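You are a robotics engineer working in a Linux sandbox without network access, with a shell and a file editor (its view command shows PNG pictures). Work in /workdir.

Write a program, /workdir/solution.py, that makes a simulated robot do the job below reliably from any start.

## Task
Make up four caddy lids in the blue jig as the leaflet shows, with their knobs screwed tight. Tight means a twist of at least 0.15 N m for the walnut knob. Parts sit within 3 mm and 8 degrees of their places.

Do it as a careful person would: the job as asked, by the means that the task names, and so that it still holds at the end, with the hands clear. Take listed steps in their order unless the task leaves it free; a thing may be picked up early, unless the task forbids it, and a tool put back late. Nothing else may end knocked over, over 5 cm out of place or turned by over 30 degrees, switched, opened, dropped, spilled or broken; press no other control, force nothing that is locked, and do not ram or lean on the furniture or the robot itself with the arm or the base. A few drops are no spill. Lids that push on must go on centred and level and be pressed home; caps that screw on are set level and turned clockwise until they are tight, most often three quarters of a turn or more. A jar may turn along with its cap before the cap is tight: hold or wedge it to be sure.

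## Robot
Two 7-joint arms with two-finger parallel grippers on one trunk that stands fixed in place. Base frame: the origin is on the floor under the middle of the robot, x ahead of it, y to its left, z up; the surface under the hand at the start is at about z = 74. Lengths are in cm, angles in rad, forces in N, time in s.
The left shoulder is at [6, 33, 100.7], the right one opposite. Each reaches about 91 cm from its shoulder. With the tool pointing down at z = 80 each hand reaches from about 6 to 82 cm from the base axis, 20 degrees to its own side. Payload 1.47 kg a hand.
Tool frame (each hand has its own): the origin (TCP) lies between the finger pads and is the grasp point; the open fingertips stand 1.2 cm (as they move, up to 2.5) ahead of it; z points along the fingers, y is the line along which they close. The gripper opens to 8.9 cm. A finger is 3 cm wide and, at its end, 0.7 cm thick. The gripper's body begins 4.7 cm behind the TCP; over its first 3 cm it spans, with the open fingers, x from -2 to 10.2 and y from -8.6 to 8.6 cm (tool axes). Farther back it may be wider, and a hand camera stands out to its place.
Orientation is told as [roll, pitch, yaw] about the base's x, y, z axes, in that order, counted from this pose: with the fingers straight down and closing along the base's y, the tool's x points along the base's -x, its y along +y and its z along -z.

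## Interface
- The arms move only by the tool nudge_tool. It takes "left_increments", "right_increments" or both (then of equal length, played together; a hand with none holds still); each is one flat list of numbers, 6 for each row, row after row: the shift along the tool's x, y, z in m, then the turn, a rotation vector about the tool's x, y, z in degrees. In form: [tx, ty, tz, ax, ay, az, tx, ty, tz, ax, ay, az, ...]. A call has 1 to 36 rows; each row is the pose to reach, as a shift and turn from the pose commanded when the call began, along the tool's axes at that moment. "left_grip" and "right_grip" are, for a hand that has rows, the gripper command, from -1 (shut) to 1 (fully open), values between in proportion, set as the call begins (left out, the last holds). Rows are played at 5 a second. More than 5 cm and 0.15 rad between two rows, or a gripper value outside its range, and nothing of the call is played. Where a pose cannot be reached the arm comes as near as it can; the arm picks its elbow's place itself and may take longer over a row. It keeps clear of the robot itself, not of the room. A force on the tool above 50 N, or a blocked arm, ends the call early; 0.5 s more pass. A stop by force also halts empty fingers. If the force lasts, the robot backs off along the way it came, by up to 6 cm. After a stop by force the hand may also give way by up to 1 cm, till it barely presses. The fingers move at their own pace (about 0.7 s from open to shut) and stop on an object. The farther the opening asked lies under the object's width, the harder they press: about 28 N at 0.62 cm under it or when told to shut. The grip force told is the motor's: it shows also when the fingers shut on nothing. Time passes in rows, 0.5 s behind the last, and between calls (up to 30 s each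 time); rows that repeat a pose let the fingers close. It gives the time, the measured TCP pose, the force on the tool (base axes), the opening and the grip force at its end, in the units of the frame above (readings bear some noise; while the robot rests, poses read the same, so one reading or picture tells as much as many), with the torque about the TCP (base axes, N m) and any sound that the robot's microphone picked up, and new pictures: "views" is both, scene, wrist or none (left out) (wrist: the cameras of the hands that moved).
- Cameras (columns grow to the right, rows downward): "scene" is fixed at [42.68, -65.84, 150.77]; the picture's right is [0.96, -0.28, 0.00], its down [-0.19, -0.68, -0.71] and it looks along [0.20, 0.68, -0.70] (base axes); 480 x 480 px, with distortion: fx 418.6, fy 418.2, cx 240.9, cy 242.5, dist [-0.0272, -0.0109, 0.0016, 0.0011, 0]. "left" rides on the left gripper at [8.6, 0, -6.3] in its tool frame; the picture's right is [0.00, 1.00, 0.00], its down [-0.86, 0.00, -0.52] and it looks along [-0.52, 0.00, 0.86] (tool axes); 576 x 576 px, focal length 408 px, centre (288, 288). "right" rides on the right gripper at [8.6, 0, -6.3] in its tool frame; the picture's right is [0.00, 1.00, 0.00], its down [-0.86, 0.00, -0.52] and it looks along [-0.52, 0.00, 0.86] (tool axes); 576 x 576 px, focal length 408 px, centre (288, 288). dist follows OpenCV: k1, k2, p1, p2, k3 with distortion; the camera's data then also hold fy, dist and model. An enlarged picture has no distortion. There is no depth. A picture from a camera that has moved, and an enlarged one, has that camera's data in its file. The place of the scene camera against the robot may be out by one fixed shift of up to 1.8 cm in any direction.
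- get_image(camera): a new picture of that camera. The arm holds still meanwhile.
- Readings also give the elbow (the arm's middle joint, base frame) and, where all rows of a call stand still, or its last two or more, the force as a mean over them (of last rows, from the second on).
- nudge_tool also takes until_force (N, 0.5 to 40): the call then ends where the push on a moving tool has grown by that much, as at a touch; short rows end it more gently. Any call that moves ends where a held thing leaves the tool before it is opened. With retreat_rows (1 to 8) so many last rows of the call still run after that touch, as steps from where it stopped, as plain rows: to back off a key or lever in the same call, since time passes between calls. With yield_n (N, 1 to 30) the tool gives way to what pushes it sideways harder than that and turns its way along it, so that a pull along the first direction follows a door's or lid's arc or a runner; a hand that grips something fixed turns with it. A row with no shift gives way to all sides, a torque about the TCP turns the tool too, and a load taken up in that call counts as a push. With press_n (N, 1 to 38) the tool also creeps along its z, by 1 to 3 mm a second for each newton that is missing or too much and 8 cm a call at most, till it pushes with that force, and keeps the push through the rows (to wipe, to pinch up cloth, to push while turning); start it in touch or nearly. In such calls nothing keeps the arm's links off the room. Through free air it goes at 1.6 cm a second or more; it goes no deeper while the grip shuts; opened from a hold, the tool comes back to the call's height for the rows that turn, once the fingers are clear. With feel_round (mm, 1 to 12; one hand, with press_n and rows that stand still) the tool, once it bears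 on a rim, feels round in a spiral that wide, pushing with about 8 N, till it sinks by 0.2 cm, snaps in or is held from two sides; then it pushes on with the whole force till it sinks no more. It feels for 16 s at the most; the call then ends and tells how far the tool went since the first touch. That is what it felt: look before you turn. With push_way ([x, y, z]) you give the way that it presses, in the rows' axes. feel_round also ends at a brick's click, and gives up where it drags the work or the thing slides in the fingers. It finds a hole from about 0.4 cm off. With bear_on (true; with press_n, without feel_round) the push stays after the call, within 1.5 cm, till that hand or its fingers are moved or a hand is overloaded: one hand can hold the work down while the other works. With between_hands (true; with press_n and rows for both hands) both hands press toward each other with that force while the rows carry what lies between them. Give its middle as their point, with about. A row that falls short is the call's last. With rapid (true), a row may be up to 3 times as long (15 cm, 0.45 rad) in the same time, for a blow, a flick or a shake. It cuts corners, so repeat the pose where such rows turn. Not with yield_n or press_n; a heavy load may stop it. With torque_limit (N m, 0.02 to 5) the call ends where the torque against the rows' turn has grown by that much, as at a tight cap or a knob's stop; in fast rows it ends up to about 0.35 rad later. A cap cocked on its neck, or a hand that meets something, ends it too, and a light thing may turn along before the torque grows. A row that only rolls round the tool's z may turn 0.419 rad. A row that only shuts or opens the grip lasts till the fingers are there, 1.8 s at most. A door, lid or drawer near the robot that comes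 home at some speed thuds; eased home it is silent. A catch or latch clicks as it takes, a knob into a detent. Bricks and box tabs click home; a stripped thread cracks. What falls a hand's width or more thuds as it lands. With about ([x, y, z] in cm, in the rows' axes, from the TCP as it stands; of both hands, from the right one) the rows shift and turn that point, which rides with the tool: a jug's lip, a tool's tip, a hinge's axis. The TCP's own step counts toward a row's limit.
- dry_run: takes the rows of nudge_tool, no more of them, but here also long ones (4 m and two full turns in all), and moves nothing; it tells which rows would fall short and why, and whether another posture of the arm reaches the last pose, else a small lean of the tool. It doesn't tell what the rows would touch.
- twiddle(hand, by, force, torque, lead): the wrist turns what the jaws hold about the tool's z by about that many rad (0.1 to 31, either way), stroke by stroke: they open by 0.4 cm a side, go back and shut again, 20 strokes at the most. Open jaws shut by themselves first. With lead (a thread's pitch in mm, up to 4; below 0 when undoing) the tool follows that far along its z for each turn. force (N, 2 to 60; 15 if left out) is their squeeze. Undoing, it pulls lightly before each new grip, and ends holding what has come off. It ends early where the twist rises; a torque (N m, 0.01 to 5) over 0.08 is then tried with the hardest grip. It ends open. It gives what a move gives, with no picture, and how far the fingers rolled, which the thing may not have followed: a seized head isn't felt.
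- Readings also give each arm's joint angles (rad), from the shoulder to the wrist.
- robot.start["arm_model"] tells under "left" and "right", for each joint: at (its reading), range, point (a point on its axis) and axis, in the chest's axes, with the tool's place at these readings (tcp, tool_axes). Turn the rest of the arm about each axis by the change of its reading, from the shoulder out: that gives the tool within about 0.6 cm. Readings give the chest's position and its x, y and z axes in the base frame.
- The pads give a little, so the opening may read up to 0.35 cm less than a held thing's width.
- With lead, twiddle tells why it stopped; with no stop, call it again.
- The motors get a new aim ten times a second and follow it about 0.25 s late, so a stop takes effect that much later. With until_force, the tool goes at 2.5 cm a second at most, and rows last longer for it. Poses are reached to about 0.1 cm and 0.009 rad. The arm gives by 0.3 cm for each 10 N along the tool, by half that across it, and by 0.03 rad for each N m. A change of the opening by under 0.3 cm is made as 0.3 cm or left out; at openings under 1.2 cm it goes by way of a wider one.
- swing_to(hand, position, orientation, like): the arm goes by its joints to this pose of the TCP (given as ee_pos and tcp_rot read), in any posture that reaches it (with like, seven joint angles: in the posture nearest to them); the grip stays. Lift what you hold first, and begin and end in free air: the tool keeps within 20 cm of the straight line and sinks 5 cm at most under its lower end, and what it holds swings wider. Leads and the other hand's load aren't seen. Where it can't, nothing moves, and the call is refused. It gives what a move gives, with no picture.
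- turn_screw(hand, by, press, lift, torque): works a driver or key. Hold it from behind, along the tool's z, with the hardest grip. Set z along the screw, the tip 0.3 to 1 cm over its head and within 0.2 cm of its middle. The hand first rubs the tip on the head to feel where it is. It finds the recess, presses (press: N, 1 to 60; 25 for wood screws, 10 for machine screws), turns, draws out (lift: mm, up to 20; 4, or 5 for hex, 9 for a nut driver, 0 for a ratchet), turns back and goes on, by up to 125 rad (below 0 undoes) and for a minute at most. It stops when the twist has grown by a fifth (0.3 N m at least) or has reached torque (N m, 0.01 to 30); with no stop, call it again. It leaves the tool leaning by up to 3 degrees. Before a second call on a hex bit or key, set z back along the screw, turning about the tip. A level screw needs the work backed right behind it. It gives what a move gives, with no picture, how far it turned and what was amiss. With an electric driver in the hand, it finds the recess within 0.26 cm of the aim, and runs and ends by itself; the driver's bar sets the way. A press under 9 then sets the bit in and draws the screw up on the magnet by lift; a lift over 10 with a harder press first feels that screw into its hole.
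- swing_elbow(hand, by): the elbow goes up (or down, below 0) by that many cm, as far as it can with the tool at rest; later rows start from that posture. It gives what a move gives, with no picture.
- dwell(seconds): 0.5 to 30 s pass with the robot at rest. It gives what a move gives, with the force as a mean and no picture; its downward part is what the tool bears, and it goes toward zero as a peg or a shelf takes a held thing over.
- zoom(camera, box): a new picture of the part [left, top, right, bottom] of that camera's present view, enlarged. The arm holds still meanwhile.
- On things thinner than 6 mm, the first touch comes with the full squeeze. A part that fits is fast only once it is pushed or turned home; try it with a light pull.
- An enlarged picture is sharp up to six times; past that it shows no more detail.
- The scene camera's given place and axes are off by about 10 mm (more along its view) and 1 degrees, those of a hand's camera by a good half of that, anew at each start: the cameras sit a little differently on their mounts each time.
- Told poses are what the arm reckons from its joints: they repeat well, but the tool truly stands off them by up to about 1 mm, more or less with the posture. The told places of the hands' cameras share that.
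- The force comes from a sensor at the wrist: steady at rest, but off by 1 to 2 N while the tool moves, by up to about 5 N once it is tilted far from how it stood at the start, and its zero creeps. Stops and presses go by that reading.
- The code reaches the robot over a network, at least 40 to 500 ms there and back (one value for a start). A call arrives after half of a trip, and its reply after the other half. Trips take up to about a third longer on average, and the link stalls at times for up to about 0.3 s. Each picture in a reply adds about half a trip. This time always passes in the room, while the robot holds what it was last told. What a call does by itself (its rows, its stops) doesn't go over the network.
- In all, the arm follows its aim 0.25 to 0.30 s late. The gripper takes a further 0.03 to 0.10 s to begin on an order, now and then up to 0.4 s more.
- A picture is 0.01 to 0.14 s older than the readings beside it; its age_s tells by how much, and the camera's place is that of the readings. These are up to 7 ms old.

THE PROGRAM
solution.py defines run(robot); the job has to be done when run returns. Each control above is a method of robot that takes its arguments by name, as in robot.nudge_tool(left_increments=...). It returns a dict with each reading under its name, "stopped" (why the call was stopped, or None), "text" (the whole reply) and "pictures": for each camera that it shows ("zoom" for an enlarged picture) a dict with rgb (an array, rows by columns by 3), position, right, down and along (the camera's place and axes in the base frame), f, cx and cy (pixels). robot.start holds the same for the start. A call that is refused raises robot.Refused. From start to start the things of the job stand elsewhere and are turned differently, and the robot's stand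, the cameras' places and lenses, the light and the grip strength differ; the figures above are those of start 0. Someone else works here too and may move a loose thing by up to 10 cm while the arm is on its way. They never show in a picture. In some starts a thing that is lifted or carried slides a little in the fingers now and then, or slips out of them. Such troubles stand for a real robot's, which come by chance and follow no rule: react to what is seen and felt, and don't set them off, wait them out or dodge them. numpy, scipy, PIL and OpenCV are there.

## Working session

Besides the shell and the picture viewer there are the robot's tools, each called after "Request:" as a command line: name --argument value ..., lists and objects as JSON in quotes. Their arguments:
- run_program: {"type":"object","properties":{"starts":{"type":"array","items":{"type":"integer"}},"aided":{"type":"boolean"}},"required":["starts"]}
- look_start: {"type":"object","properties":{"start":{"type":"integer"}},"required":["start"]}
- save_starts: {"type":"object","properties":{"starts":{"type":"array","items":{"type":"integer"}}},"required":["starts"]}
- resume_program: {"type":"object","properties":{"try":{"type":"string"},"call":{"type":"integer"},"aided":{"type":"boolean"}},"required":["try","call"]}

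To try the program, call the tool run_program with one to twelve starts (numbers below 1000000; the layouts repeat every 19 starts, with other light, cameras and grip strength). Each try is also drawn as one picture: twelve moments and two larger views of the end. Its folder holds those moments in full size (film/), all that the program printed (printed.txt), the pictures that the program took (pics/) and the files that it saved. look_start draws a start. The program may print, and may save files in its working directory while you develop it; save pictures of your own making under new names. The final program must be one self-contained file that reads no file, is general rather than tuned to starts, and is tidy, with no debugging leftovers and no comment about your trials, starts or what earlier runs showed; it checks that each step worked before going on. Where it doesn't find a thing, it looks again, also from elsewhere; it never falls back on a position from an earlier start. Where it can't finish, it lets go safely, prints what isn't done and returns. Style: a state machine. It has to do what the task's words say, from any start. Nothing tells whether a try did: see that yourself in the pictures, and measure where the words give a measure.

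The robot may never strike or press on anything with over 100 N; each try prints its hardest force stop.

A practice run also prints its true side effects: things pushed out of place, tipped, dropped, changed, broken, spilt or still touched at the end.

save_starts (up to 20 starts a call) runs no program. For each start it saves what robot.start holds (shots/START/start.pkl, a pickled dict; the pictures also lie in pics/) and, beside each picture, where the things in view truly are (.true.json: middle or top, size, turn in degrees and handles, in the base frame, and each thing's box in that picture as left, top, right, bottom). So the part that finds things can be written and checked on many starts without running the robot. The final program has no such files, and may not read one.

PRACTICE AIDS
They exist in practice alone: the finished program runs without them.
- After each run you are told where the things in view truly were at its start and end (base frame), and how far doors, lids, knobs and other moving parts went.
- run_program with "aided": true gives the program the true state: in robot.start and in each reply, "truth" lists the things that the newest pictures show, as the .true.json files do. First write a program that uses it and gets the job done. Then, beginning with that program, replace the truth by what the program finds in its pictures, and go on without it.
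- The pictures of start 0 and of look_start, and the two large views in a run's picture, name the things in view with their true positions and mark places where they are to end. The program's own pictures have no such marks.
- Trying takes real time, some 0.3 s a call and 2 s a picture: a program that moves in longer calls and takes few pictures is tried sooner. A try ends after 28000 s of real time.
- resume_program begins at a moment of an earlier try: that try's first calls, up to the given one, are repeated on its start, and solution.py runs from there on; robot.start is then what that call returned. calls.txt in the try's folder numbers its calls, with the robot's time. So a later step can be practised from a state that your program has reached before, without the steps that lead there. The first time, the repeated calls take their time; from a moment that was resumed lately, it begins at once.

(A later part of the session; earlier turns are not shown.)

View /workdir/tmp/a.png

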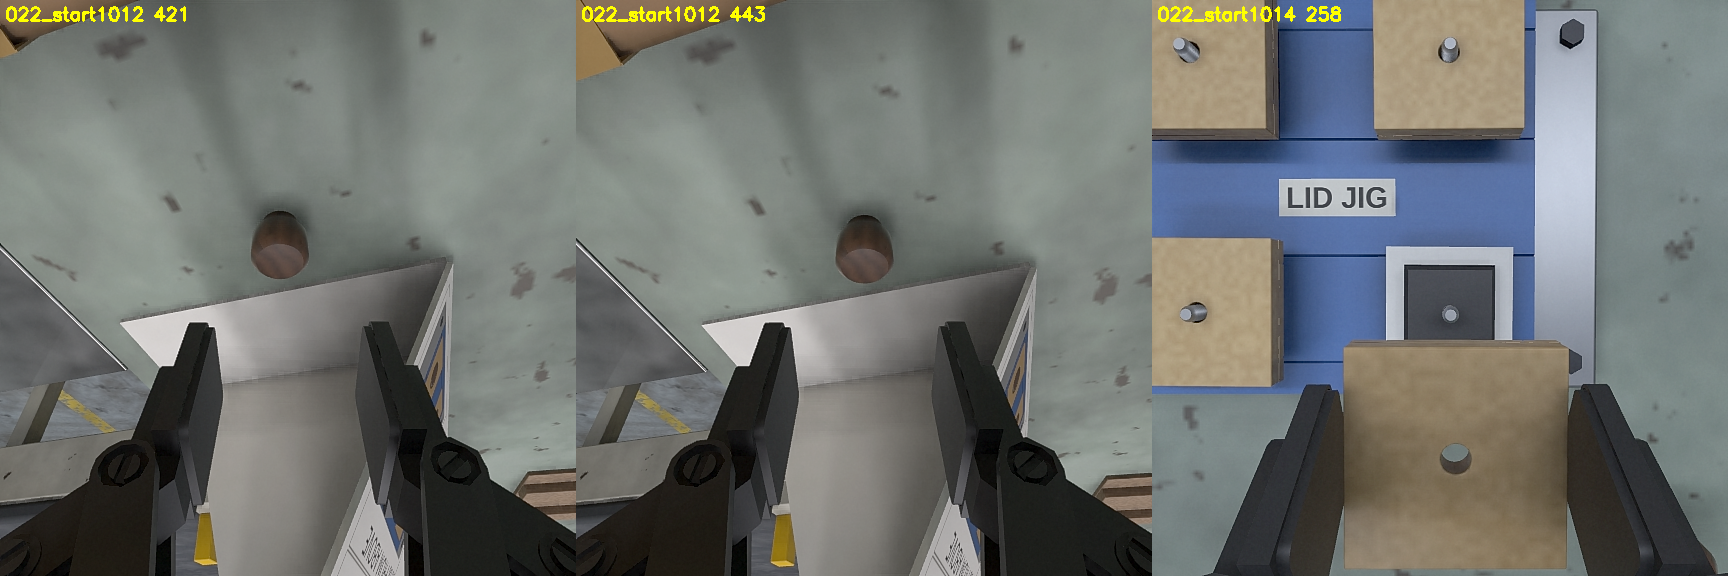

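```bash
cd /workdir; wc -l src/*.py; cat src/70_job.py
```

```text
  102 src/10_head.py
  187 src/20_shapes.py
  257 src/30_view.py
  181 src/35_find.py
  228 src/40_arm.py
  203 src/50_bench.py
  231 src/60_plan.py
  545 src/70_job.py
 1934 total


# ---------------------------------------------------------------- the job

TIGHT = 0.15            # N m
AIMED_TWIST = 0.19      # N m
PATIENCE = 30           # how many tries and setbacks in a row may bring the job no further
# Viewpoints: how far the wrist is wound in degrees, how the hand leans, and the camera's distance.
CALIBRATION_VIEWS = ((35, -0.3, 28), (35, 0, 22), (110, 0, 25), (180, 0.35, 26), (250, 0, 25),
                     (145, 0.15, 28), (70, -0.15, 26), (215, 0.2, 24))
CLOSE_VIEWS = ((35, 0.1, 21), (115, 0.1, 21), (180, 0.5, 21), (245, 0.1, 21))
WIDE_VIEWS = ((30, 0.15, 36), (75, 0.15, 30))


class Job:
    """The state machine. Each state is a method that returns the next state, or None at the end."""

    def __init__(self, robot):
        self.robot = robot
        self.arms = [Arm(robot, side) for side in ("right", "left")]
        self.bench = self.planner = self.plan = None
        self.uncalibrated = []      # the arms whose camera's mount is still to be found
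        self.busy = None            # the arm that is over the table
        self.held = None            # the held part's pose in the tool's frame
        self.seat = None            # where the held part is to come to rest
        self.leads = []             # points that call for a close look
        self.inspected = []         # points that have had one since a part was last lost
        self.twists = {}            # by pocket, the twist that its knob was seen to bear
        self.idle_twist = 0.0       # what the wrist reads with the fingers open
        self.most_in = 0            # the most parts that the jig has held so far
        self.fruitless = self.searches = self.attempts = 0

    def run(self):
        state = self.locate_jig
        while state is not None:
            try:
                state = state()
            except Exception as setback:
                print(f"{state.__name__}: {setback}")
                self.fruitless += 1
                if state == self.finish:
                    break
                state = self.recover if self.fruitless < PATIENCE + 4 else self.finish
        self.report()

    # -------- moves

    def travel(self, arm, goal, height=84.0, opening=None, step=4.0):
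        """Takes the hand to the goal, by way of an easier posture if the arm cannot follow from its present one."""
        def arrives():
            poses = arm.path(arm.aim, goal, step) if self.planner is None \
                else self.planner.route(arm, goal, height, step, opening or arm.opening)
            possible = arm.can_play(poses)
            if possible:
                arm.follow(poses, opening)
            return possible

        if not arm.contorted and arrives():
            return
        for station in (goal, Pose.tool(goal.pos, goal.yaw)):
            arm.go(self.high_over(arm, arm.aim), step)
            arm.confirm_free()
            arm.unwind(self.high_over(arm, station))
            if arrives():
                return
        raise OutOfReach(f"the {arm.side} hand cannot get there")

    def high_over(self, arm, pose):
        high = arm.drawn_in(pose.at_height(max(pose.pos[2], 97)), 8)
        return self.planner.kept_clear(arm, high) if self.planner else high

    def park(self, arm):
        self.travel(arm, arm.resting_pose, height=92.0)

    def call_in(self, arm):
        """Gives the room over the table to this arm."""
        if self.busy is not arm:
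            for other in self.arms:
                if other is not arm and self.busy in (other, None):
                    self.park(other)
            self.busy = arm

    def handiest(self, point):
        return min(self.arms, key=lambda arm: np.linalg.norm(point - arm.shoulder) - 5 * (arm is self.busy))

    def view_of(self, arm, point, swing, pitch, distance):
        """A picture of a point from one of the viewpoints."""
        hand = Pose.tool((0, 0, 0), arm.bearing(point) + arm.sign * np.radians(swing), pitch)
        camera = hand @ LOOK
        hand = hand.shifted(point - distance * camera.rot[:, 2] - camera.pos)
        self.call_in(arm)
        self.travel(arm, self.planner.kept_clear(arm, hand) if self.planner else arm.drawn_in(hand), opening=OPEN)
        return arm.look()

    def views_of(self, arm, point, viewpoints):
        """Yields a picture of a point from each of the viewpoints that the arm can get to."""
        for viewpoint in viewpoints:
            with suppress(OutOfReach):
                yield self.view_of(arm, point, *viewpoint)

    def note(self, arm, view):
        """Takes in what a picture shows of the table. Returns the loose parts in it."""
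        self.bench.hide_stacks(view, arm.jig)
        shown = [part for kind in KINDS[min(self.bench.stacks):] for part in self.bench.note_parts(view, kind)]
        self.bench.note_table(view)
        self.bench.loose = [part for part in self.bench.loose if self.bench.tall_gap(part.pose.pos) > 0]
        return [part for part in shown if part in self.bench.loose]

    def lose_track(self, point):
        """A part has been left somewhere about this point."""
        self.leads.insert(0, np.r_[point[:2], TABLE + 1.5])
        self.inspected, self.searches = [], 0

    def add_leads(self, clues):
        for clue in clues:
            near = any(arm.slack(Pose.tool(clue, 0, 0.8)) > -10 for arm in self.arms)
            if near and all(np.linalg.norm((clue - point)[:2]) > 5 for point in self.inspected + self.leads):
                self.leads.append(clue)

    def count_in(self, pocket):
        self.bench.stacks[pocket] += 1
        if sum(self.bench.stacks) > self.most_in:
            self.most_in, self.fruitless = sum(self.bench.stacks), 0
        self.inspected, self.searches = [], 0
        self.leads = [] if self.bench.due else [self.bench.jig.pos]

    def doubt(self, pocket):
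        """Strikes a stack's uppermost part. A close look will count it in again or have it put in anew."""
        if self.bench.stacks[pocket]:
            self.bench.stacks[pocket] -= 1
            self.lose_track(seat_of(self.bench.jig, pocket, CORE).pos)

    def height_over_seat(self):
        return (self.plan.arm.pose @ self.held).pos[2] - self.seat.pos[2]

    def confirm_hold(self):
        if not self.plan.arm.pressing:
            raise Setback(f"the {self.plan.part.kind.name} is not in the {self.plan.arm.side} hand")

    # -------- states: finding things

    def locate_jig(self):
        yaws = np.radians(np.arange(-90, 90, 6))
        jig, match = max((find_jig(View(picture), yaws) for picture in self.robot.start["pictures"].values()),
                         key=itemgetter(1))
        for arm, ahead, aside in product(self.arms, (55, 70), (0, 25)):
            if match < 0.6:
                view = self.view_of(arm, np.array([ahead, arm.sign * aside, TABLE]), 35, 0.15, 45)
                jig, match = find_jig(view, yaws)
        if match < 0.6:
            raise Setback("the jig is nowhere to be seen")
        self.bench, self.uncalibrated = Bench(jig), list(self.arms)
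        return self.calibrate

    def calibrate(self):
        """Finds how one hand's camera sits from views of the jig, then surveys that hand's side of the table."""
        arm, views, sightings = self.uncalibrated.pop(0), [], []
        for view in self.views_of(arm, self.bench.jig.pos, CALIBRATION_VIEWS):
            views.append(view)
            sighted = sight_jig(view, self.bench.jig)
            if sighted:
                sightings.append((view.told, sighted))
            if len(sightings) == 5:
                break
        if len(sightings) < 4:
            raise Setback(f"the {arm.side} camera does not make out the jig")
        arm.mount, arm.jig = calibrate(sightings, self.bench.jig)
        self.bench.jig = arm.jig
        for view in views:
            view.camera = view.told.nudged(arm.mount)
        arm.bench = table_colour(views, arm.jig)
        for view in views:
            view.bench = arm.bench
            self.bench.note_table(view)
        for aside in (10, 34):
            self.note(arm, self.view_of(arm, arm.jig.pos + (0, arm.sign * aside, 0), 30, 0.15, 44))
        if self.uncalibrated:
            return self.calibrate
        self.planner = Planner(self.bench, self.arms)
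        return self.choose

    def lookouts(self):
        """Where to search from: round the last close look and the parts that are due, then all over the table."""
        points = self.inspected[:1]
        if not self.bench.missing():
            points += [part.pose.pos for part in self.bench.parts(self.bench.due)]
        points += [self.bench.jig.pos + (ahead, aside, 0) for aside in (-42, -20, 0, 20, 42) for ahead in (-8, 10)]
        return [(point, *viewpoint) for viewpoint in WIDE_VIEWS for point in points]

    def choose(self):
        self.plan = None
        if self.fruitless >= PATIENCE:
            return self.finish
        if self.leads:
            return self.inspect
        if self.bench.due is None:
            return self.finish
        can_search = self.searches < len(self.lookouts())
        if can_search and self.bench.missing():
            return self.search
        self.plan = self.planner.next_plan(self.busy)
        if self.plan:
            return self.approach
        return self.search if can_search else self.finish

    def search(self):
        """Looks over a stretch of the table, from a new place each time."""
        point, *viewpoint = self.lookouts()[self.searches]
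        self.searches += 1
        arm = self.handiest(point)
        view = self.view_of(arm, point, *viewpoint)
        clues = find_clues([view], [self.bench.evidence(view)], self.bench.due)
        self.note(arm, view)
        if self.bench.missing():
            self.add_leads(clues[:2])
        return self.choose

    def inspect(self):
        """Looks at one point from all round, for a part that may lie there in any attitude."""
        point = self.leads.pop(0)
        self.inspected.append(point)
        arm, kind = self.handiest(point), self.bench.due
        viewpoints = CLOSE_VIEWS if arm.swing(arm.aim) < np.radians(140) else CLOSE_VIEWS[::-1]
        views = list(self.views_of(arm, point, viewpoints))
        if len(views) < 2:
            raise OutOfReach(f"the {arm.side} camera cannot get round the place")
        evidence = [self.bench.evidence(view) for view in views] if kind else []
        clues = find_clues(views, evidence, kind)[:3] if kind else []
        found = [find_astray(views, evidence, kind, clue) for clue in clues if np.linalg.norm((clue - point)[:2]) < 7]
        pose, merit = max(found, key=itemgetter(1), default=(None, 0))
        if merit > 0.6:
            self.admit(arm, kind, pose)
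        else:
            self.bench.recount(views)
        for view in views:
            self.note(arm, view)
        if self.bench.missing():
            self.add_leads(clues)
        else:
            self.leads = self.leads if self.bench.due is None else []
        return self.choose

    def admit(self, arm, kind, pose):
        """Takes on the books a part that a close look has turned up."""
        pocket = next((pocket for pocket in self.bench.open_pockets(kind)
                       if sits(kind, pose, seat_of(arm.jig, pocket, kind))), None)
        if pocket is not None and (kind is not KNOB or pocket in self.twists):
            self.count_in(pocket)
        elif pose.tilt < (0.06 if kind.square else 0.2) and abs(pose.pos[2] - TABLE) < 0.25:
            self.bench.loose.append(Part(kind, Pose.level(pose.pos, pose.yaw).at_height(TABLE)))
        else:
            self.bench.loose.append(Part(kind, pose, astray=True, pocket=pocket))

    # -------- states: taking a part

    def approach(self):
        """Looks at the part from close by, and goes on only if it lies as planned."""
        plan = self.plan
        arm, part, before = plan.arm, plan.part, plan.part.pose
        self.fruitless += 1
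        self.call_in(arm)
        self.travel(arm, plan.take.backed(LOOK_BACK), opening=plan.opening)
        if part.astray:
            return self.take
        if part not in self.note(arm, arm.look()):
            if part in self.bench.loose:
                self.bench.loose.remove(part)
            if self.bench.missing():
                self.lose_track(before.pos)
            return self.choose
        spin = wrap(part.pose.yaw - before.yaw, QUARTER) if part.kind.square else 0
        shift = part.pose.pos - before.pos
        plan.take = plan.take.spun(spin, before.pos).shifted(shift * (1, 1, 0))
        moved = abs(spin) > 0.15 or np.linalg.norm(shift * (1, 1, 8)) > 2
        if moved or not self.planner.allows(arm, plan.take, plan.opening, part):
            return self.choose
        return self.take

    def take(self):
        plan = self.plan
        arm, part, kind = plan.arm, plan.part, plan.part.kind
        self.bench.loose.remove(part)
        arm.follow(arm.path(arm.aim, plan.take.backed(3.5), 1.5))
        if arm.lower(plan.take, 7, 0.45) > 0.4:
            raise Setback(f"the fingers met something on their way down to the {kind.name}")
        arm.grip(max(0, plan.width - kind.squeeze))
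        self.confirm_hold()
        self.attempts = 0
        if part.pocket is not None:
            self.seat = Pose(part.pose.pos)
            return self.start_thread
        self.held = in_hand(part.pose, arm.pose if part.astray else plan.take)
        return self.carry

    def carry(self):
        plan = self.plan
        arm, kind = plan.arm, plan.part.kind
        hover = plan.put.shifted(UP * 6) if plan.pocket is None else plan.put.backed(kind.hover)
        load = np.concatenate([hand_points(arm.opening), self.held @ kind.shape.corners])
        height = self.bench.clear_height() + max(-(load @ pose.rot[2]).min()
                                                 for pose in [arm.aim] + arm.path(arm.aim, hover, 50))
        if arm.aim.pos[2] < height:
            arm.go(arm.aim.at_height(height), 1.2)
        self.confirm_hold()
        self.travel(arm, hover, height, step=3.0)
        self.confirm_hold()
        return self.put_down if plan.pocket is None else self.align

    def see_held(self):
        """Brings the held part's pose up to date. Returns the picture without the part, and whether it was made out."""
        arm, kind = self.plan.arm, self.plan.part.kind
        view = arm.look()
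        pose, support = find_held(view, kind, arm.pose @ self.held)
        if support > 0.4:
            self.held = arm.pose.inverse() @ pose
        view.blank(arm.pose @ self.held @ (kind.shape.corners * 1.06 - UP * 0.1))
        return view, support > 0.4

    def put_down(self):
        """Lowers the part to the table, with the hand's lean suited to how the part lies in the fingers by now."""
        plan = self.plan
        arm, kind = plan.arm, plan.part.kind
        spot = plan.put @ self.held @ kind.middle
        self.see_held()
        for _, rest in self.planner.rests(kind, self.held, plan.opening):
            put = Pose.level([*spot[:2], TABLE], plan.put.yaw) @ rest
            if self.planner.allows(arm, put, plan.opening):
                plan.put = put
                break
        arm.follow(arm.path(arm.aim, plan.put.shifted(UP * 6), 2.0))
        if arm.lower(plan.put.shifted(UP * 1.0), 5, 0.5) > 1.2:
            self.bench.bare &= ~GRID.round(spot, 2.5)
            raise Setback("the place on the table is taken")
        gap = (plan.put @ hand_points(plan.opening))[:, 2].min() - TABLE
        arm.lower(plan.put.shifted(-UP * min(0.5, gap - 0.1)), 4, 0.15)
        self.let_go()
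        self.lose_track(spot)
        return self.choose

    def let_go(self):
        """Opens the fingers and draws the hand back."""
        arm = self.busy
        arm.grip(arm.opening + 1.2)
        self.held = None
        clear = arm.aim.shifted(UP * 2.5)
        arm.play(arm.path(arm.aim, clear, 1.0) + arm.path(clear, clear.backed(LOOK_BACK - 2.5), 2.5))

    # -------- states: putting it in

    def align(self):
        """Finds the held part and its seat in one picture, so that the camera's errors cancel."""
        plan = self.plan
        arm, kind = plan.arm, plan.part.kind
        view, made_out = self.see_held()
        if not made_out or abs(arm.opening - kind.width) > 0.25:
            raise Setback(f"the {kind.name} does not lie properly in the fingers")
        seat, yaw = self.see_seat(view), (arm.pose @ self.held).yaw
        self.seat = Pose.level(seat.pos, yaw + (wrap(seat.yaw - yaw, QUARTER) if kind.square else 0))
        goal = self.seat @ self.held.inverse()
        if (room(goal.shifted(UP * 0.15) @ hand_points(plan.opening), self.bench.boxes()) <= 0
                or not arm.reaches(goal, 0.3) or (kind is KNOB and (plan.put.inverse() @ goal).tilt > 0.1)):
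            raise Setback(f"the {kind.name} has slid too far in the fingers")
        return self.insert

    def see_seat(self, view):
        """Where the held part is to rest, going by what the picture shows beneath it."""
        plan = self.plan
        arm, kind = plan.arm, plan.part.kind
        expected = seat_of(arm.jig, plan.pocket, kind)
        self.bench.hide_stacks(view, arm.jig, but=plan.pocket)
        if kind is CORE:
            jig, support = fit([view], JIG, arm.jig, (0.2, 0.2, 0.04, 0.001, 0.001, 0.005))
            seat = seat_of(jig, plan.pocket, kind)
        else:
            under = KINDS[KINDS.index(kind) - 1]
            pose, support = find_seated(view, under, seat_of(arm.jig, plan.pocket, under), 0.2)
            if support < 0.52:
                self.doubt(plan.pocket)
                raise Setback(f"the {under.name} of lid {plan.pocket + 1} no longer sits in its place")
            seat = pose.shifted(UP * (kind.seat - under.seat))
        return seat if support > 0.4 and apart(seat, expected) < 0.35 else expected

    def insert(self):
        """Lowers the part until it bears. One that stands a little high is felt in; one far off is looked at anew."""
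        arm, kind = self.plan.arm, self.plan.part.kind
        goal = self.seat @ self.held.inverse()
        if arm.lower(goal.shifted(UP * (kind.lead_in + 0.6)), 8, 0.5) < 0.3:
            arm.lower(goal.shifted(-UP * 0.5), 3 if kind is KNOB else 6, 0.15)
        near = kind.lead_in + 0.3 if self.attempts else 0.9
        for _ in range(2):
            if 0.25 < self.height_over_seat() < near and kind is not KNOB and arm.pressing:
                arm.feel_round(8)
        self.confirm_hold()
        if not -0.35 < self.height_over_seat() < (0.45 if kind is KNOB else 0.3):
            return self.retry
        return self.start_thread if kind is KNOB else self.release

    def retry(self):
        self.attempts += 1
        if self.attempts > 2:
            self.doubt(self.plan.pocket)
            raise Setback(f"the {self.plan.part.kind.name} does not go in")
        return self.carry

    def release(self):
        """Lets go, and confirms in a picture that the part lies where it belongs."""
        arm, kind = self.plan.arm, self.plan.part.kind
        self.let_go()
        pose, support = find_seated(arm.look(), kind, self.seat, 0.6)
        if support < 0.45 or not sits(kind, pose, self.seat):
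            raise Setback(f"the {kind.name} does not sit in its place")
        self.count_in(self.plan.pocket)
        return self.choose

    # -------- states: screwing a knob on

    def stroke(self, angle, **options):
        """Turns the hand about the knob's axis; a negative angle screws on, and then the hand sinks with the knob."""
        arm = self.plan.arm
        count = int(np.ceil(abs(angle) / (0.4 if arm.aim.tilt > np.pi - 0.008 else 0.14)))
        return arm.play([arm.aim.spun(part, self.seat.pos).shifted(UP * PITCH * min(part, 0) / (2 * np.pi))
                         for part in np.linspace(0, angle, count + 1)[1:]], **options)

    def new_grip(self):
        """Lets go of the knob, winds the wrist back and takes the knob again."""
        arm = self.plan.arm
        arm.grip(KNOB.width + 1.2)
        self.stroke(self.planner.scope(arm, arm.aim, self.seat.pos, 1))
        self.idle_twist = (self.idle_twist + self.twist()) / 2
        arm.grip(0)
        self.confirm_hold()

    def twist(self):
        """The wrist's torque about the knob's axis, in N m."""
        arm = self.plan.arm
        return arm.read("moment")[2] + np.cross((arm.pose.pos - self.seat.pos) / 100, arm.read("force"))[2]

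    def look_past_knob(self):
        view = self.plan.arm.look()
        view.blank(Pose(self.seat.pos + UP * 0.15) @ (KNOB.shape.corners * 1.25))
        return view

    def start_thread(self):
        """Gives the knob its first turn under a light push."""
        arm = self.plan.arm
        arm.go(arm.aim.shifted(-UP * 0.07))
        self.stroke(-self.planner.scope(arm, arm.aim, self.seat.pos, -1), torque_limit=0.1)
        self.confirm_hold()
        return self.try_thread

    def try_thread(self):
        """Lifts the knob in small steps. If the thread has caught, the lid comes along and is set back at once."""
        plan = self.plan
        arm, resting = plan.arm, seat_of(plan.arm.jig, plan.pocket, TOP)
        start, before = arm.pose, self.look_past_knob()
        for _ in range(10):
            arm.go(arm.aim.shifted(UP * 0.12))
            lift = arm.pose.pos[2] - start.pos[2]
            if lift > 0.12 and find_rise(before, self.look_past_knob(), resting) > 0.11:
                self.held = None
                arm.go(arm.aim.shifted(-UP * lift), 0.15)
                arm.grip(KNOB.width + 1.2)
                arm.go(grasp(KNOB, self.seat, arm.aim.yaw, plan.pitch))
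                return self.screw
            if lift > 0.45:
                break
        self.held = self.held or in_hand(self.seat, start)
        return self.retry

    def screw(self):
        """Strokes until the twist rises."""
        arm, turned = self.plan.arm, 0.0
        while turned < 2 * np.pi * (THREAD / PITCH + 3):
            self.new_grip()
            scope = self.planner.scope(arm, arm.aim, self.seat.pos, -1)
            if scope < 0.3:
                break
            if self.stroke(-scope, torque_limit=0.1):
                return self.tighten
            turned += scope
        raise Setback("the knob does not come tight")

    def tighten(self):
        """Turns on in small steps until the knob bears the aimed twist, or the fingers can give no more."""
        arm, twists, borne = self.plan.arm, [0.0, 0.0], [0.0]
        while max(borne) < AIMED_TWIST and len(borne) - np.argmax(borne) < 12:
            if self.planner.scope(arm, arm.aim, self.seat.pos, -1) < 0.2:
                self.new_grip()
            self.stroke(-0.12)
            twists.append(self.twist() - self.idle_twist)
            borne.append(np.mean(twists[-3:]))
        if max(borne) < 0.1:
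            self.attempts += 1
            if self.attempts > 5:
                raise Setback("the knob does not come tight")
            return self.screw
        self.twists[self.plan.pocket] = max(borne)
        self.seat = seat_of(arm.jig, self.plan.pocket, KNOB).shifted(-UP * THREAD)
        return self.release

    # -------- states: setbacks and the end

    def recover(self):
        """Frees the hand after a setback, and has the place of the mishap looked at."""
        plan, arm = self.plan, self.busy
        if self.planner is None:
            return self.locate_jig if self.fruitless < 3 else self.finish
        if plan:
            self.planner.failed += [(plan.arm, plan.take), (plan.arm, plan.put)]
        if self.held and arm.pressing:
            _, put = self.planner.set_down(arm, plan.part.kind, self.held, plan.opening, arm.aim)
            if put is None:
                return self.finish
            self.plan = replace(plan, put=put, pocket=None)
            return self.carry
        if plan and self.bench.missing():
            self.lose_track(arm.pose @ (2 * UP))
        self.plan = None
        if arm.aim.pos[2] < 86:
            self.let_go()
        self.held = None
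        return self.choose

    def finish(self):
        """Puts down what a hand may still hold, and clears the table."""
        arm = self.busy
        if arm and arm.pressing:
            if self.held:
                arm.lower(arm.aim.at_height(TABLE), 5, 0.5)
            self.let_go()
        for arm in self.arms:
            if self.busy in (arm, None):
                self.park(arm)

    def report(self):
        stacks = self.bench.stacks if self.bench else [0] * len(JIG.POCKETS)
        undone = [f"{kind.name} of lid {pocket + 1}" for pocket, count in enumerate(stacks) for kind in KINDS[count:]]
        undone += [f"tightening of lid {pocket + 1}" for pocket, twist in self.twists.items() if twist < TIGHT]
        print("Not done: " + ", ".join(undone) if undone else "All four lids are made up and tight.")
        for pocket, twist in sorted(self.twists.items()):
            print(f"The knob of lid {pocket + 1} bore {twist:.3f} N m.")


def run(robot):
    Job(robot).run()
```

```bash
cd /workdir; cat src/40_arm.py src/50_bench.py
```

```text
# ---------------------------------------------------------------- arms

OPEN = 8.9
SWING_LIMIT = np.radians(18)
LOOK = Pose([8.6, 0, -6.3], np.array([[0, 1, 0], [-0.856, 0, -0.517], [-0.517, 0, 0.856]]).T)
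WRIST = np.array([(x, y, z) for x, z in ((-11.5, -22.5), (-7.6, -20)) for y in (-4, 0, 4)])


def fingertip(opening):
    """How far the fingertips stand ahead of the TCP."""
    return np.interp(opening, (0, 2.6, 4.4, 5.6, 7.0, OPEN), (2.46, 2.52, 2.4, 2.22, 1.92, 1.24))


def finger_points(opening, sections):
    """Points over both fingers, from sections of (half width, depth outward of the pad, way behind the tip)."""
    return np.array([(share * half, side * (opening / 2 + depth), fingertip(opening) - back)
                     for half, depth, back in sections for share in np.linspace(-1, 1, 5) for side in (1, -1)])


def hand_points(opening):
    """Points over the fingers, and a little outside the gripper's body and the camera, that may meet something."""
    fingers = finger_points(opening, ((1.2, 0, 0), (1.2, 0.7, 0), (1.4, 0, 0.8), (1.4, 1.0, 0.8), (1.5, 0, 1.6),
                                      (1.5, 1.3, 1.6), (1.5, 1.7, 2.6), (1.5, 2.0, 3.5), (1.7, 3.1, 5.1),
                                      (2, 4.2, 6.8)))
    ribs = ((2.4, 3, -4.4), (-2.4, 3, -4.4), (-5.7, 2, -7.7), (-5.7, 2, -12.8), (-4.4, 3, -19), (0, 5.8, -17),
            (6.5, 2, -4.4), (8.5, 2, -4.4), (10.6, 2, -4.4), (10.6, 2, -9), (4, 4, -30), (-4, 4, -30))
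    return np.concatenate([fingers, [(x, side * half, z) for x, half, z in ribs for side in (-1, 0, 1)]])


def grasp(kind, part, yaw, pitch):
    """The tool's pose at which the pads bear on the middle of a level part in the usual way."""
    hand, grip = Pose.tool((0, 0, 0), yaw, pitch), kind.grips[0]
    pad = hand @ np.array([(x, 0, fingertip(kind.width) - back)
                           for x in np.linspace(-1.2, 1.2, 13) for back in np.arange(0, 3, 0.1)])
    rise = max(kind.tip_height, TABLE + 0.1 - part.pos[2]) - pad[:, 2].min()
    bearing = pad[np.abs(pad[:, 2] + rise - grip.frame.pos[2]) < grip.halves[1]]
    return hand.shifted(part.pos + [*-bearing[:, :2].mean(0), rise])


class Arm:
    """One arm with its hand camera. It keeps track of the commanded pose, from which all rows count."""

    def __init__(self, robot, side):
        self.robot, self.side = robot, side
        self.sign = 1 if side == "left" else -1
        self.model, self.chest = robot.start["arm_model"][side], np.array(robot.start["chest position"])
        joints = self.model["point"] + self.chest
        self.shoulder = joints[1]
        self.span = np.linalg.norm(joints[3] - joints[1]) + np.linalg.norm(joints[4] - joints[3])
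        self.reply = robot.start
        self.aim = self.pose
        wrist = self.pose.inverse() @ joints[4]
        self.wrist_back, self.wrist_aside = -wrist[2], np.linalg.norm(wrist[:2])
        self.mount, self.bench, self.jig = np.zeros(6), None, None

    def read(self, name):
        return np.array(self.reply[f"{self.side}_{name}"])

    @property
    def pose(self):
        return Pose(self.read("ee_pos"),
                    Rotation.from_euler("xyz", self.read("tcp_rot")).as_matrix() @ turn([0, np.pi, 0]))

    @property
    def opening(self):
        return float(self.read("width"))

    @property
    def resting_pose(self):
        place = np.array([36, self.sign * 50, 100.0])
        return Pose.tool(place, self.bearing(place) + self.sign * 0.7)

    def bearing(self, pos):
        return np.arctan2(*(pos - self.shoulder)[1::-1])

    def swing(self, pose):
        """How far the wrist is wound from its stop, at which the camera faces the shoulder: 0 to 2 pi."""
        return (self.sign * (pose.yaw - self.bearing(pose.pos))) % (2 * np.pi)

    def slack(self, pose):
        """How much of the arm's length is left over at this pose."""
        shoulder = pose.inverse() @ self.shoulder
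        return self.span - np.hypot(np.linalg.norm(shoulder[:2]) - self.wrist_aside, shoulder[2] + self.wrist_back)

    def reaches(self, pose, slack=0.5):
        return self.slack(pose) > slack and abs(self.swing(pose) - np.pi) < np.pi - SWING_LIMIT

    def drawn_in(self, pose, slack=0.8):
        """The pose, brought as far toward the shoulder as it takes to reach it."""
        inward = unit((self.shoulder - pose.pos) * (1, 1, 0))
        for _ in range(200):
            if self.slack(pose) > slack:
                break
            pose = pose.shifted(0.25 * inward)
        return pose

    def path(self, start, goal, step):
        """Poses along a straight line; the hand turns the way that stays clear of the wrist's stop."""
        spin = wrap(goal.yaw - start.yaw)
        if abs(spin) > 0.2 or apart(start, goal) > 5:
            wound = self.read("joint angles")[6] + np.pi if start is self.aim else np.pi
            wound += wrap(self.swing(start) - wound)
            spin = self.sign * (self.swing(goal) - wound) + self.bearing(goal.pos) - self.bearing(start.pos)
        lean = turn_vector((turn(UP * spin) @ start.rot).T @ goal.rot)
        count = int(np.ceil(max(1, np.linalg.norm(goal.pos - start.pos) / step,
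                                np.hypot(spin, np.linalg.norm(lean)) / 0.13)))
        return [Pose(start.pos + (goal.pos - start.pos) * t, turn(UP * spin * t) @ start.rot @ turn(lean * t))
                for t in np.arange(1, count + 1) / count]

    def rows(self, poses):
        steps = [self.aim.inverse() @ pose for pose in poses]
        return {f"{self.side}_increments":
                [float(x) for step in steps for x in (*step.pos / 100, *np.degrees(turn_vector(step.rot)))]}

    def play(self, poses, opening=None, **options):
        """Plays the poses as rows. Returns whether the arm was stopped or fell short."""
        if opening is not None:
            options[f"{self.side}_grip"] = float(np.clip(2 * opening / OPEN - 1, -1, 1))
        for first in range(0, len(poses), 36):
            rows = poses[first:first + 36]
            self.reply = self.robot.nudge_tool(**self.rows(rows), **options)
            miss = rows[-1].inverse() @ self.pose
            astray = np.linalg.norm(miss.pos) > 0.35 or miss.tilt > 0.03 or abs(miss.yaw) > 0.03
            if self.reply["stopped"] or astray:
                self.aim = self.pose
                return True
            self.aim = rows[-1].nudged(0.2 * np.r_[miss.pos, turn_vector(miss.rot)])
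        return False

    def go(self, goal, step=4.0, **options):
        return self.play(self.path(self.aim, goal, step), **options)

    def can_play(self, poses):
        some = poses[::-1][::int(np.ceil(len(poses) / 36))][::-1]
        return "would fall short" not in self.robot.dry_run(**self.rows(some))["text"]

    def grip(self, opening):
        """Moves the fingers and waits until they rest."""
        for _ in range(3):
            before = self.opening
            self.play([self.aim] * 2, opening)
            if abs(self.opening - opening) < 0.2 or abs(self.opening - before) < 0.05 or self.pressing:
                break

    def feel_round(self, force):
        """Presses the held part down and feels in a small spiral for its way in."""
        down = self.aim.rot.T @ -UP
        self.reply = self.robot.nudge_tool(**self.rows([self.aim] * 3), press_n=force, feel_round=3,
                                           push_way=down.tolist())
        self.aim = self.pose

    @property
    def pressing(self):
        """Whether the fingers press on something."""
        return float(self.read("grip_force")) > 8 and self.opening > 0.3

    @property
    def contorted(self):
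        """Whether the wrist has flipped over or the elbow hangs low."""
        joints = self.read("joint angles")
        return joints[5] < -0.1 or abs(joints[4]) > 1.7 or self.read("elbow")[2] < self.shoulder[2]

    def easy_posture(self, pose):
        """Joint angles with the elbow up, roughly those of this pose."""
        wrist = pose.backed(self.wrist_back).pos
        offset = wrist - self.shoulder
        out = np.linalg.norm(offset[:2]) - self.wrist_aside
        bend = np.arccos(np.clip(np.hypot(out, offset[2]) / self.span, 0, 1))
        shoulder, elbow = np.arctan2(out, offset[2]) - bend - 0.25, 2 * bend + 0.4
        lean = np.arcsin(pose.rot[:2, 2] @ unit(offset[:2]))
        return np.array([-self.sign * self.bearing(wrist), shoulder, 0, elbow, 0, np.pi - shoulder - elbow - lean,
                         self.swing(pose) - np.pi])

    def pose_at(self, angles):
        """The tool's pose at these joint angles."""
        model = self.model
        pose = Pose(model["tcp"], np.transpose(model["tool_axes"]))
        for at, point, axis, angle in list(zip(model["at"], model["point"], model["axis"], angles))[::-1]:
            rot = turn(unit(np.array(axis)) * (angle - at))
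            pose = Pose(point - rot @ point, rot) @ pose
        return pose.shifted(self.chest)

    def swing_to(self, goal, like):
        """Goes to the goal by the joints. Returns whether the robot found a way."""
        rot = Rotation.from_matrix(goal.rot @ turn([0, np.pi, 0])).as_euler("xyz")
        try:
            self.reply = self.robot.swing_to(hand=self.side, position=goal.pos.tolist(), orientation=rot.tolist(),
                                             like=like.tolist())
        except self.robot.Refused:
            return False
        self.aim = self.pose
        self.confirm_free()
        return True

    def unwind(self, goal):
        """Swings into the easy posture at the goal, in stages if the robot finds no way there at once."""
        easy = self.easy_posture(goal)
        if not self.swing_to(goal, easy):
            for angles in np.linspace(self.read("joint angles"), easy, 6)[1:-1]:
                stage = self.pose_at(angles)
                self.swing_to(stage.at_height(max(stage.pos[2], goal.pos[2])), angles)
            self.swing_to(goal, easy)

    def confirm_free(self):
        if self.reply["stopped"]:
            raise Setback(f"the {self.side} hand was {self.reply['stopped']}")

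    def follow(self, poses, opening=None):
        """Plays the poses and insists on arriving; an arm that only lags behind is let catch up."""
        short = self.play(poses, opening)
        self.confirm_free()
        if short and (np.linalg.norm(self.pose.pos - poses[-1].pos) > 1.5 or self.go(poses[-1])):
            raise Setback(f"the {self.side} hand did not arrive")

    def lower(self, goal, force, step):
        """Goes straight to the goal until a touch. Returns how far short of it the hand stopped."""
        self.go(goal, step, until_force=force)
        return np.linalg.norm(self.pose.pos - goal.pos)

    def look(self):
        """A new picture, with the fingers blanked out."""
        view = View(self.robot.get_image(camera=self.side)["pictures"][self.side], self.mount, self.bench)
        fingers = finger_points(self.opening, ((1.2, -0.05, -0.25), (1.2, 0.9, -0.25), (1.6, -0.05, 1),
                                               (1.6, 1.6, 1), (1.6, -0.05, 6), (2.2, 5, 5)))
        for side in (1, -1):
            view.blank(self.pose @ fingers[fingers[:, 1] * side > 0])
        return view


# ---------------------------------------------------------------- the table

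STEEP = 4       # a gap above something counts so many times a gap beside it, as heights are known better


@dataclass(eq=False)
class Part:
    kind: Kind
    pose: Pose
    detail: float = 0.0     # pixels per cm of the picture that gave the pose
    astray: bool = False    # it does not stand level on the table or on the rails
    pocket: int = None      # for a knob that stands on a stud, that stud's pocket


def box(pose, half_x, half_y, top):
    return (*pose.pos[:2], pose.yaw, half_x, half_y, top)


def part_boxes(kind, pose):
    """Upright boxes round the solids of a part."""
    rows = []
    for solid in kind.shape.solids:
        corners = Pose.level((0, 0, 0), -pose.yaw) @ (pose @ solid.rings.reshape(-1, 3))
        low, high = corners.min(0), corners.max(0)
        middle = Pose.level((0, 0, 0), pose.yaw) @ Pose((low + high) / 2)
        rows.append(box(middle, *(high - low)[:2] / 2, high[2]))
    return rows


def box_gaps(points, boxes):
    """Distances from each point to each box; boxes stand on the table."""
    x, y, yaw, half_x, half_y, top = np.transpose(boxes)
    dx, dy, cos, sin = points[:, :1] - x, points[:, 1:2] - y, np.cos(yaw), np.sin(yaw)
    beyond = np.array([np.abs(cos * dx + sin * dy) - half_x, np.abs(cos * dy - sin * dx) - half_y,
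                       STEEP * (points[:, 2:] - top)])
    return np.linalg.norm(np.maximum(beyond, 0), axis=0)


def room(points, boxes):
    """How near the points come to the table or to a box."""
    return min(box_gaps(points, boxes).min(), STEEP * (points[:, 2].min() - TABLE))


def seat_of(jig, pocket, kind):
    return jig @ Pose(JIG.POCKETS[pocket] + UP * kind.seat)


def sits(kind, pose, seat):
    """Whether a part at this pose counts as lying at that seat."""
    off = seat.inverse() @ pose
    if kind is KNOB:
        return apart(pose, seat) < 0.5 and abs(off.pos[2]) < 0.9 and off.tilt < 0.3
    return np.linalg.norm(off.pos) < 0.3 and off.tilt < 0.07 and abs(wrap(off.yaw, QUARTER)) < 0.1


def table_colour(views, jig):
    """The tones of the table, taken from a band round the jig."""
    local = np.abs(jig.inverse() @ GRID.points(TABLE))[..., :2]
    band = (local < np.add(JIG.PLATE, 8)).all(2) & (local > np.add(JIG.PLATE, 1.5)).any(2)
    laid_out = [view.from_above(view.tones, TABLE) for view in views]
    return np.median(np.concatenate([tones[band & seen] for tones, seen in laid_out]), axis=0)


class Bench:
    """What is known of the table: the loose parts, what the pockets hold, and what stands in the way."""

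    def __init__(self, jig):
        self.jig = jig
        self.loose = []
        self.stacks = [0] * len(JIG.POCKETS)
        self.rails = []
        self.rail_yaw = None
        self.bare, self.low, self.surface = np.zeros((3, *GRID.x.shape), bool)
        self.from_leaflet = self.from_others = np.full(GRID.x.shape, np.inf)
        self.low |= GRID.round(jig.pos, np.hypot(*JIG.PLATE) + 1)

    @property
    def due(self):
        """The kind of part that is to go in next, or None once all are in."""
        return (*KINDS, None)[min(self.stacks)]

    def open_pockets(self, kind):
        return [pocket for pocket, count in enumerate(self.stacks) if count == KINDS.index(kind)]

    def parts(self, kind):
        return [part for part in self.loose if part.kind is kind]

    def missing(self):
        """Whether a part that is due is neither in the jig nor known on the table."""
        return self.due is not None and len(self.parts(self.due)) < len(self.open_pockets(self.due))

    def seated(self, jig, but=None):
        """The kind and pose of the parts in the jig, save those of one pocket."""
        return [(kind, seat_of(jig, pocket, kind))
                for pocket, count in enumerate(self.stacks) if pocket != but for kind in KINDS[:count]]

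    def standing(self, without=None):
        """The kind and pose of every part whose place is known, save one."""
        return [(part.kind, part.pose) for part in self.loose if part is not without] + self.seated(self.jig)

    # -------- pictures

    def hide_stacks(self, view, jig, but=None):
        for kind, pose in self.seated(jig, but):
            view.blank(pose @ (kind.shape.corners * 1.05))

    def evidence(self, view):
        """For each pixel, how much it speaks for or against a part that is due and not yet known: -1 to 1."""
        alike, hidden = ~GRID.read(self.surface, view.ground), np.zeros_like(view.clear)
        for kind, pose in self.standing():
            outline = view.outline(pose @ (kind.shape.corners * 1.06 - UP * 0.05))
            hidden |= outline
            alike |= (outline > 0) & (kind is self.due)
        if self.due is SEAL:
            for patch in JIG.PALE_PATCHES:
                alike |= view.outline(self.jig @ patch) > 0
        return np.float32(np.where(view.colours[self.due.name], ~alike, 0.6 * hidden - 1) * view.clear)

    def note_table(self, view):
        """Adds the bare table that the picture shows. Whatever large thing hides the rest counts as tall."""
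        table, seen = view.from_above(view.colours["table"], TABLE)
        self.bare |= cv2.morphologyEx(np.uint8(table & seen), cv2.MORPH_OPEN, GRID.disc(0.9)) > 0
        unknown = np.uint8(~(self.bare | self.low))
        tall = (cv2.morphologyEx(unknown, cv2.MORPH_OPEN, GRID.disc(4.5))
                | cv2.morphologyEx(unknown, cv2.MORPH_OPEN, np.ones_like(GRID.disc(4.2))))
        self.surface = tall == 0
        tall &= np.maximum.accumulate(self.surface, axis=0)
        behind_jig = np.abs(GRID.y - self.jig.pos[1]) < 30
        self.from_leaflet, self.from_others = (cv2.distanceTransform(1 - tall * part, cv2.DIST_L2, 5) * GRID.cell
                                               for part in (behind_jig, ~behind_jig))

    def note_parts(self, view, kind):
        """Brings the list of loose parts up to date with the picture. Returns those that it shows."""
        shown = []
        for floor in (TABLE + RAILS, TABLE) if kind is SEAL else (TABLE,):
            for pose in find_parts(view, kind, floor):
                seen = Part(kind, pose, view.pixels_per_cm(pose.pos))
                part = next((part for part in self.parts(kind) if apart(pose, part.pose) < 0.8 * kind.width), seen)
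                if part.astray or part in shown:
                    continue
                if part is seen:
                    self.loose.append(part)
                elif seen.detail > 0.8 * part.detail or apart(pose, part.pose) > 0.8:
                    part.pose, part.detail = pose, seen.detail
                shown.append(part)
        for part in self.parts(kind):
            if part not in shown and not part.astray and view.colour_share(kind, part.pose) < 0.1:
                self.loose.remove(part)
        if kind is SEAL:
            self.note_rails()
        return shown

    def note_rails(self):
        """The seals lie in pairs on two rails, and closer together along a rail than across."""
        poses = [part.pose for part in self.parts(SEAL) if part.pose.pos[2] > TABLE + RAILS / 2 and not part.astray]
        if len(poses) >= 3 and self.rail_yaw is None:
            first, second = min(combinations(poses, 2), key=lambda pair: apart(*pair))
            self.rail_yaw = np.arctan2(*(second.pos - first.pos)[1::-1])
        for pose in poses:
            self.low |= GRID.round(pose.pos, 6)
        if self.rail_yaw is not None:
            self.rails = [rail for rail in self.rails if all(apart(rail, pose) > 3 for pose in poses)]
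            self.rails += [Pose.level(pose.pos, self.rail_yaw) for pose in poses]

    def recount(self, views):
        """Strikes from the stacks those parts of whose colour none of the pictures shows anything."""
        for pocket in range(len(self.stacks)):
            for kind in KINDS[:self.stacks[pocket]][::-1]:
                if not all(view.colour_share(kind, seat_of(self.jig, pocket, kind)) < 0.05 for view in views):
                    break
                self.stacks[pocket] -= 1

    # -------- room

    def tall_gap(self, points):
        """How near the points come to anything tall. The leaflet leans back; the rest counts as upright."""
        lean = 0.5 * np.maximum(points[..., 2:] - TABLE - 1.5, 0) * (1, 0, 0)
        return min(GRID.read(self.from_others, points).min(), GRID.read(self.from_leaflet, points - lean).min())

    def boxes(self, without=None):
        """Everything low that stands on the table, save one part."""
        floor = TABLE + JIG.FLOOR
        rows = [box(self.jig, *JIG.PLATE, floor + 0.2), box(self.jig, *JIG.BODY, floor + JIG.DEPTH)]
        for rail in self.rails:
            rows += [box(rail, 4.2, 1.6, TABLE + RAILS), box(rail, 4.2, 4.6, TABLE + 0.4)]
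        return np.array(rows + [row for kind, pose in self.standing(without) for row in part_boxes(kind, pose)])

    def clear_height(self):
        """A height at which a part may be carried over everything low."""
        return max(self.boxes()[:, 5].max(), TABLE + CORE.height) + 1.1

    def free_spots(self, near, count=10):
        """Some places on the bare table with room for a part and the fingers, as near to a point as may be."""
        solid = cv2.morphologyEx(np.uint8(self.bare), cv2.MORPH_CLOSE, GRID.disc(1.5))
        points = GRID.points(TABLE)[::6, ::6][cv2.erode(solid, GRID.disc(6))[::6, ::6] > 0]
        points = points[box_gaps(points, self.boxes()).min(1) > 6.5]
        spots = []
        while len(points) and len(spots) < count:
            spots.append(points[np.linalg.norm(points - near, axis=1).argmin()])
            points = points[np.linalg.norm(points - spots[-1], axis=1) > 6]
        return spots
```

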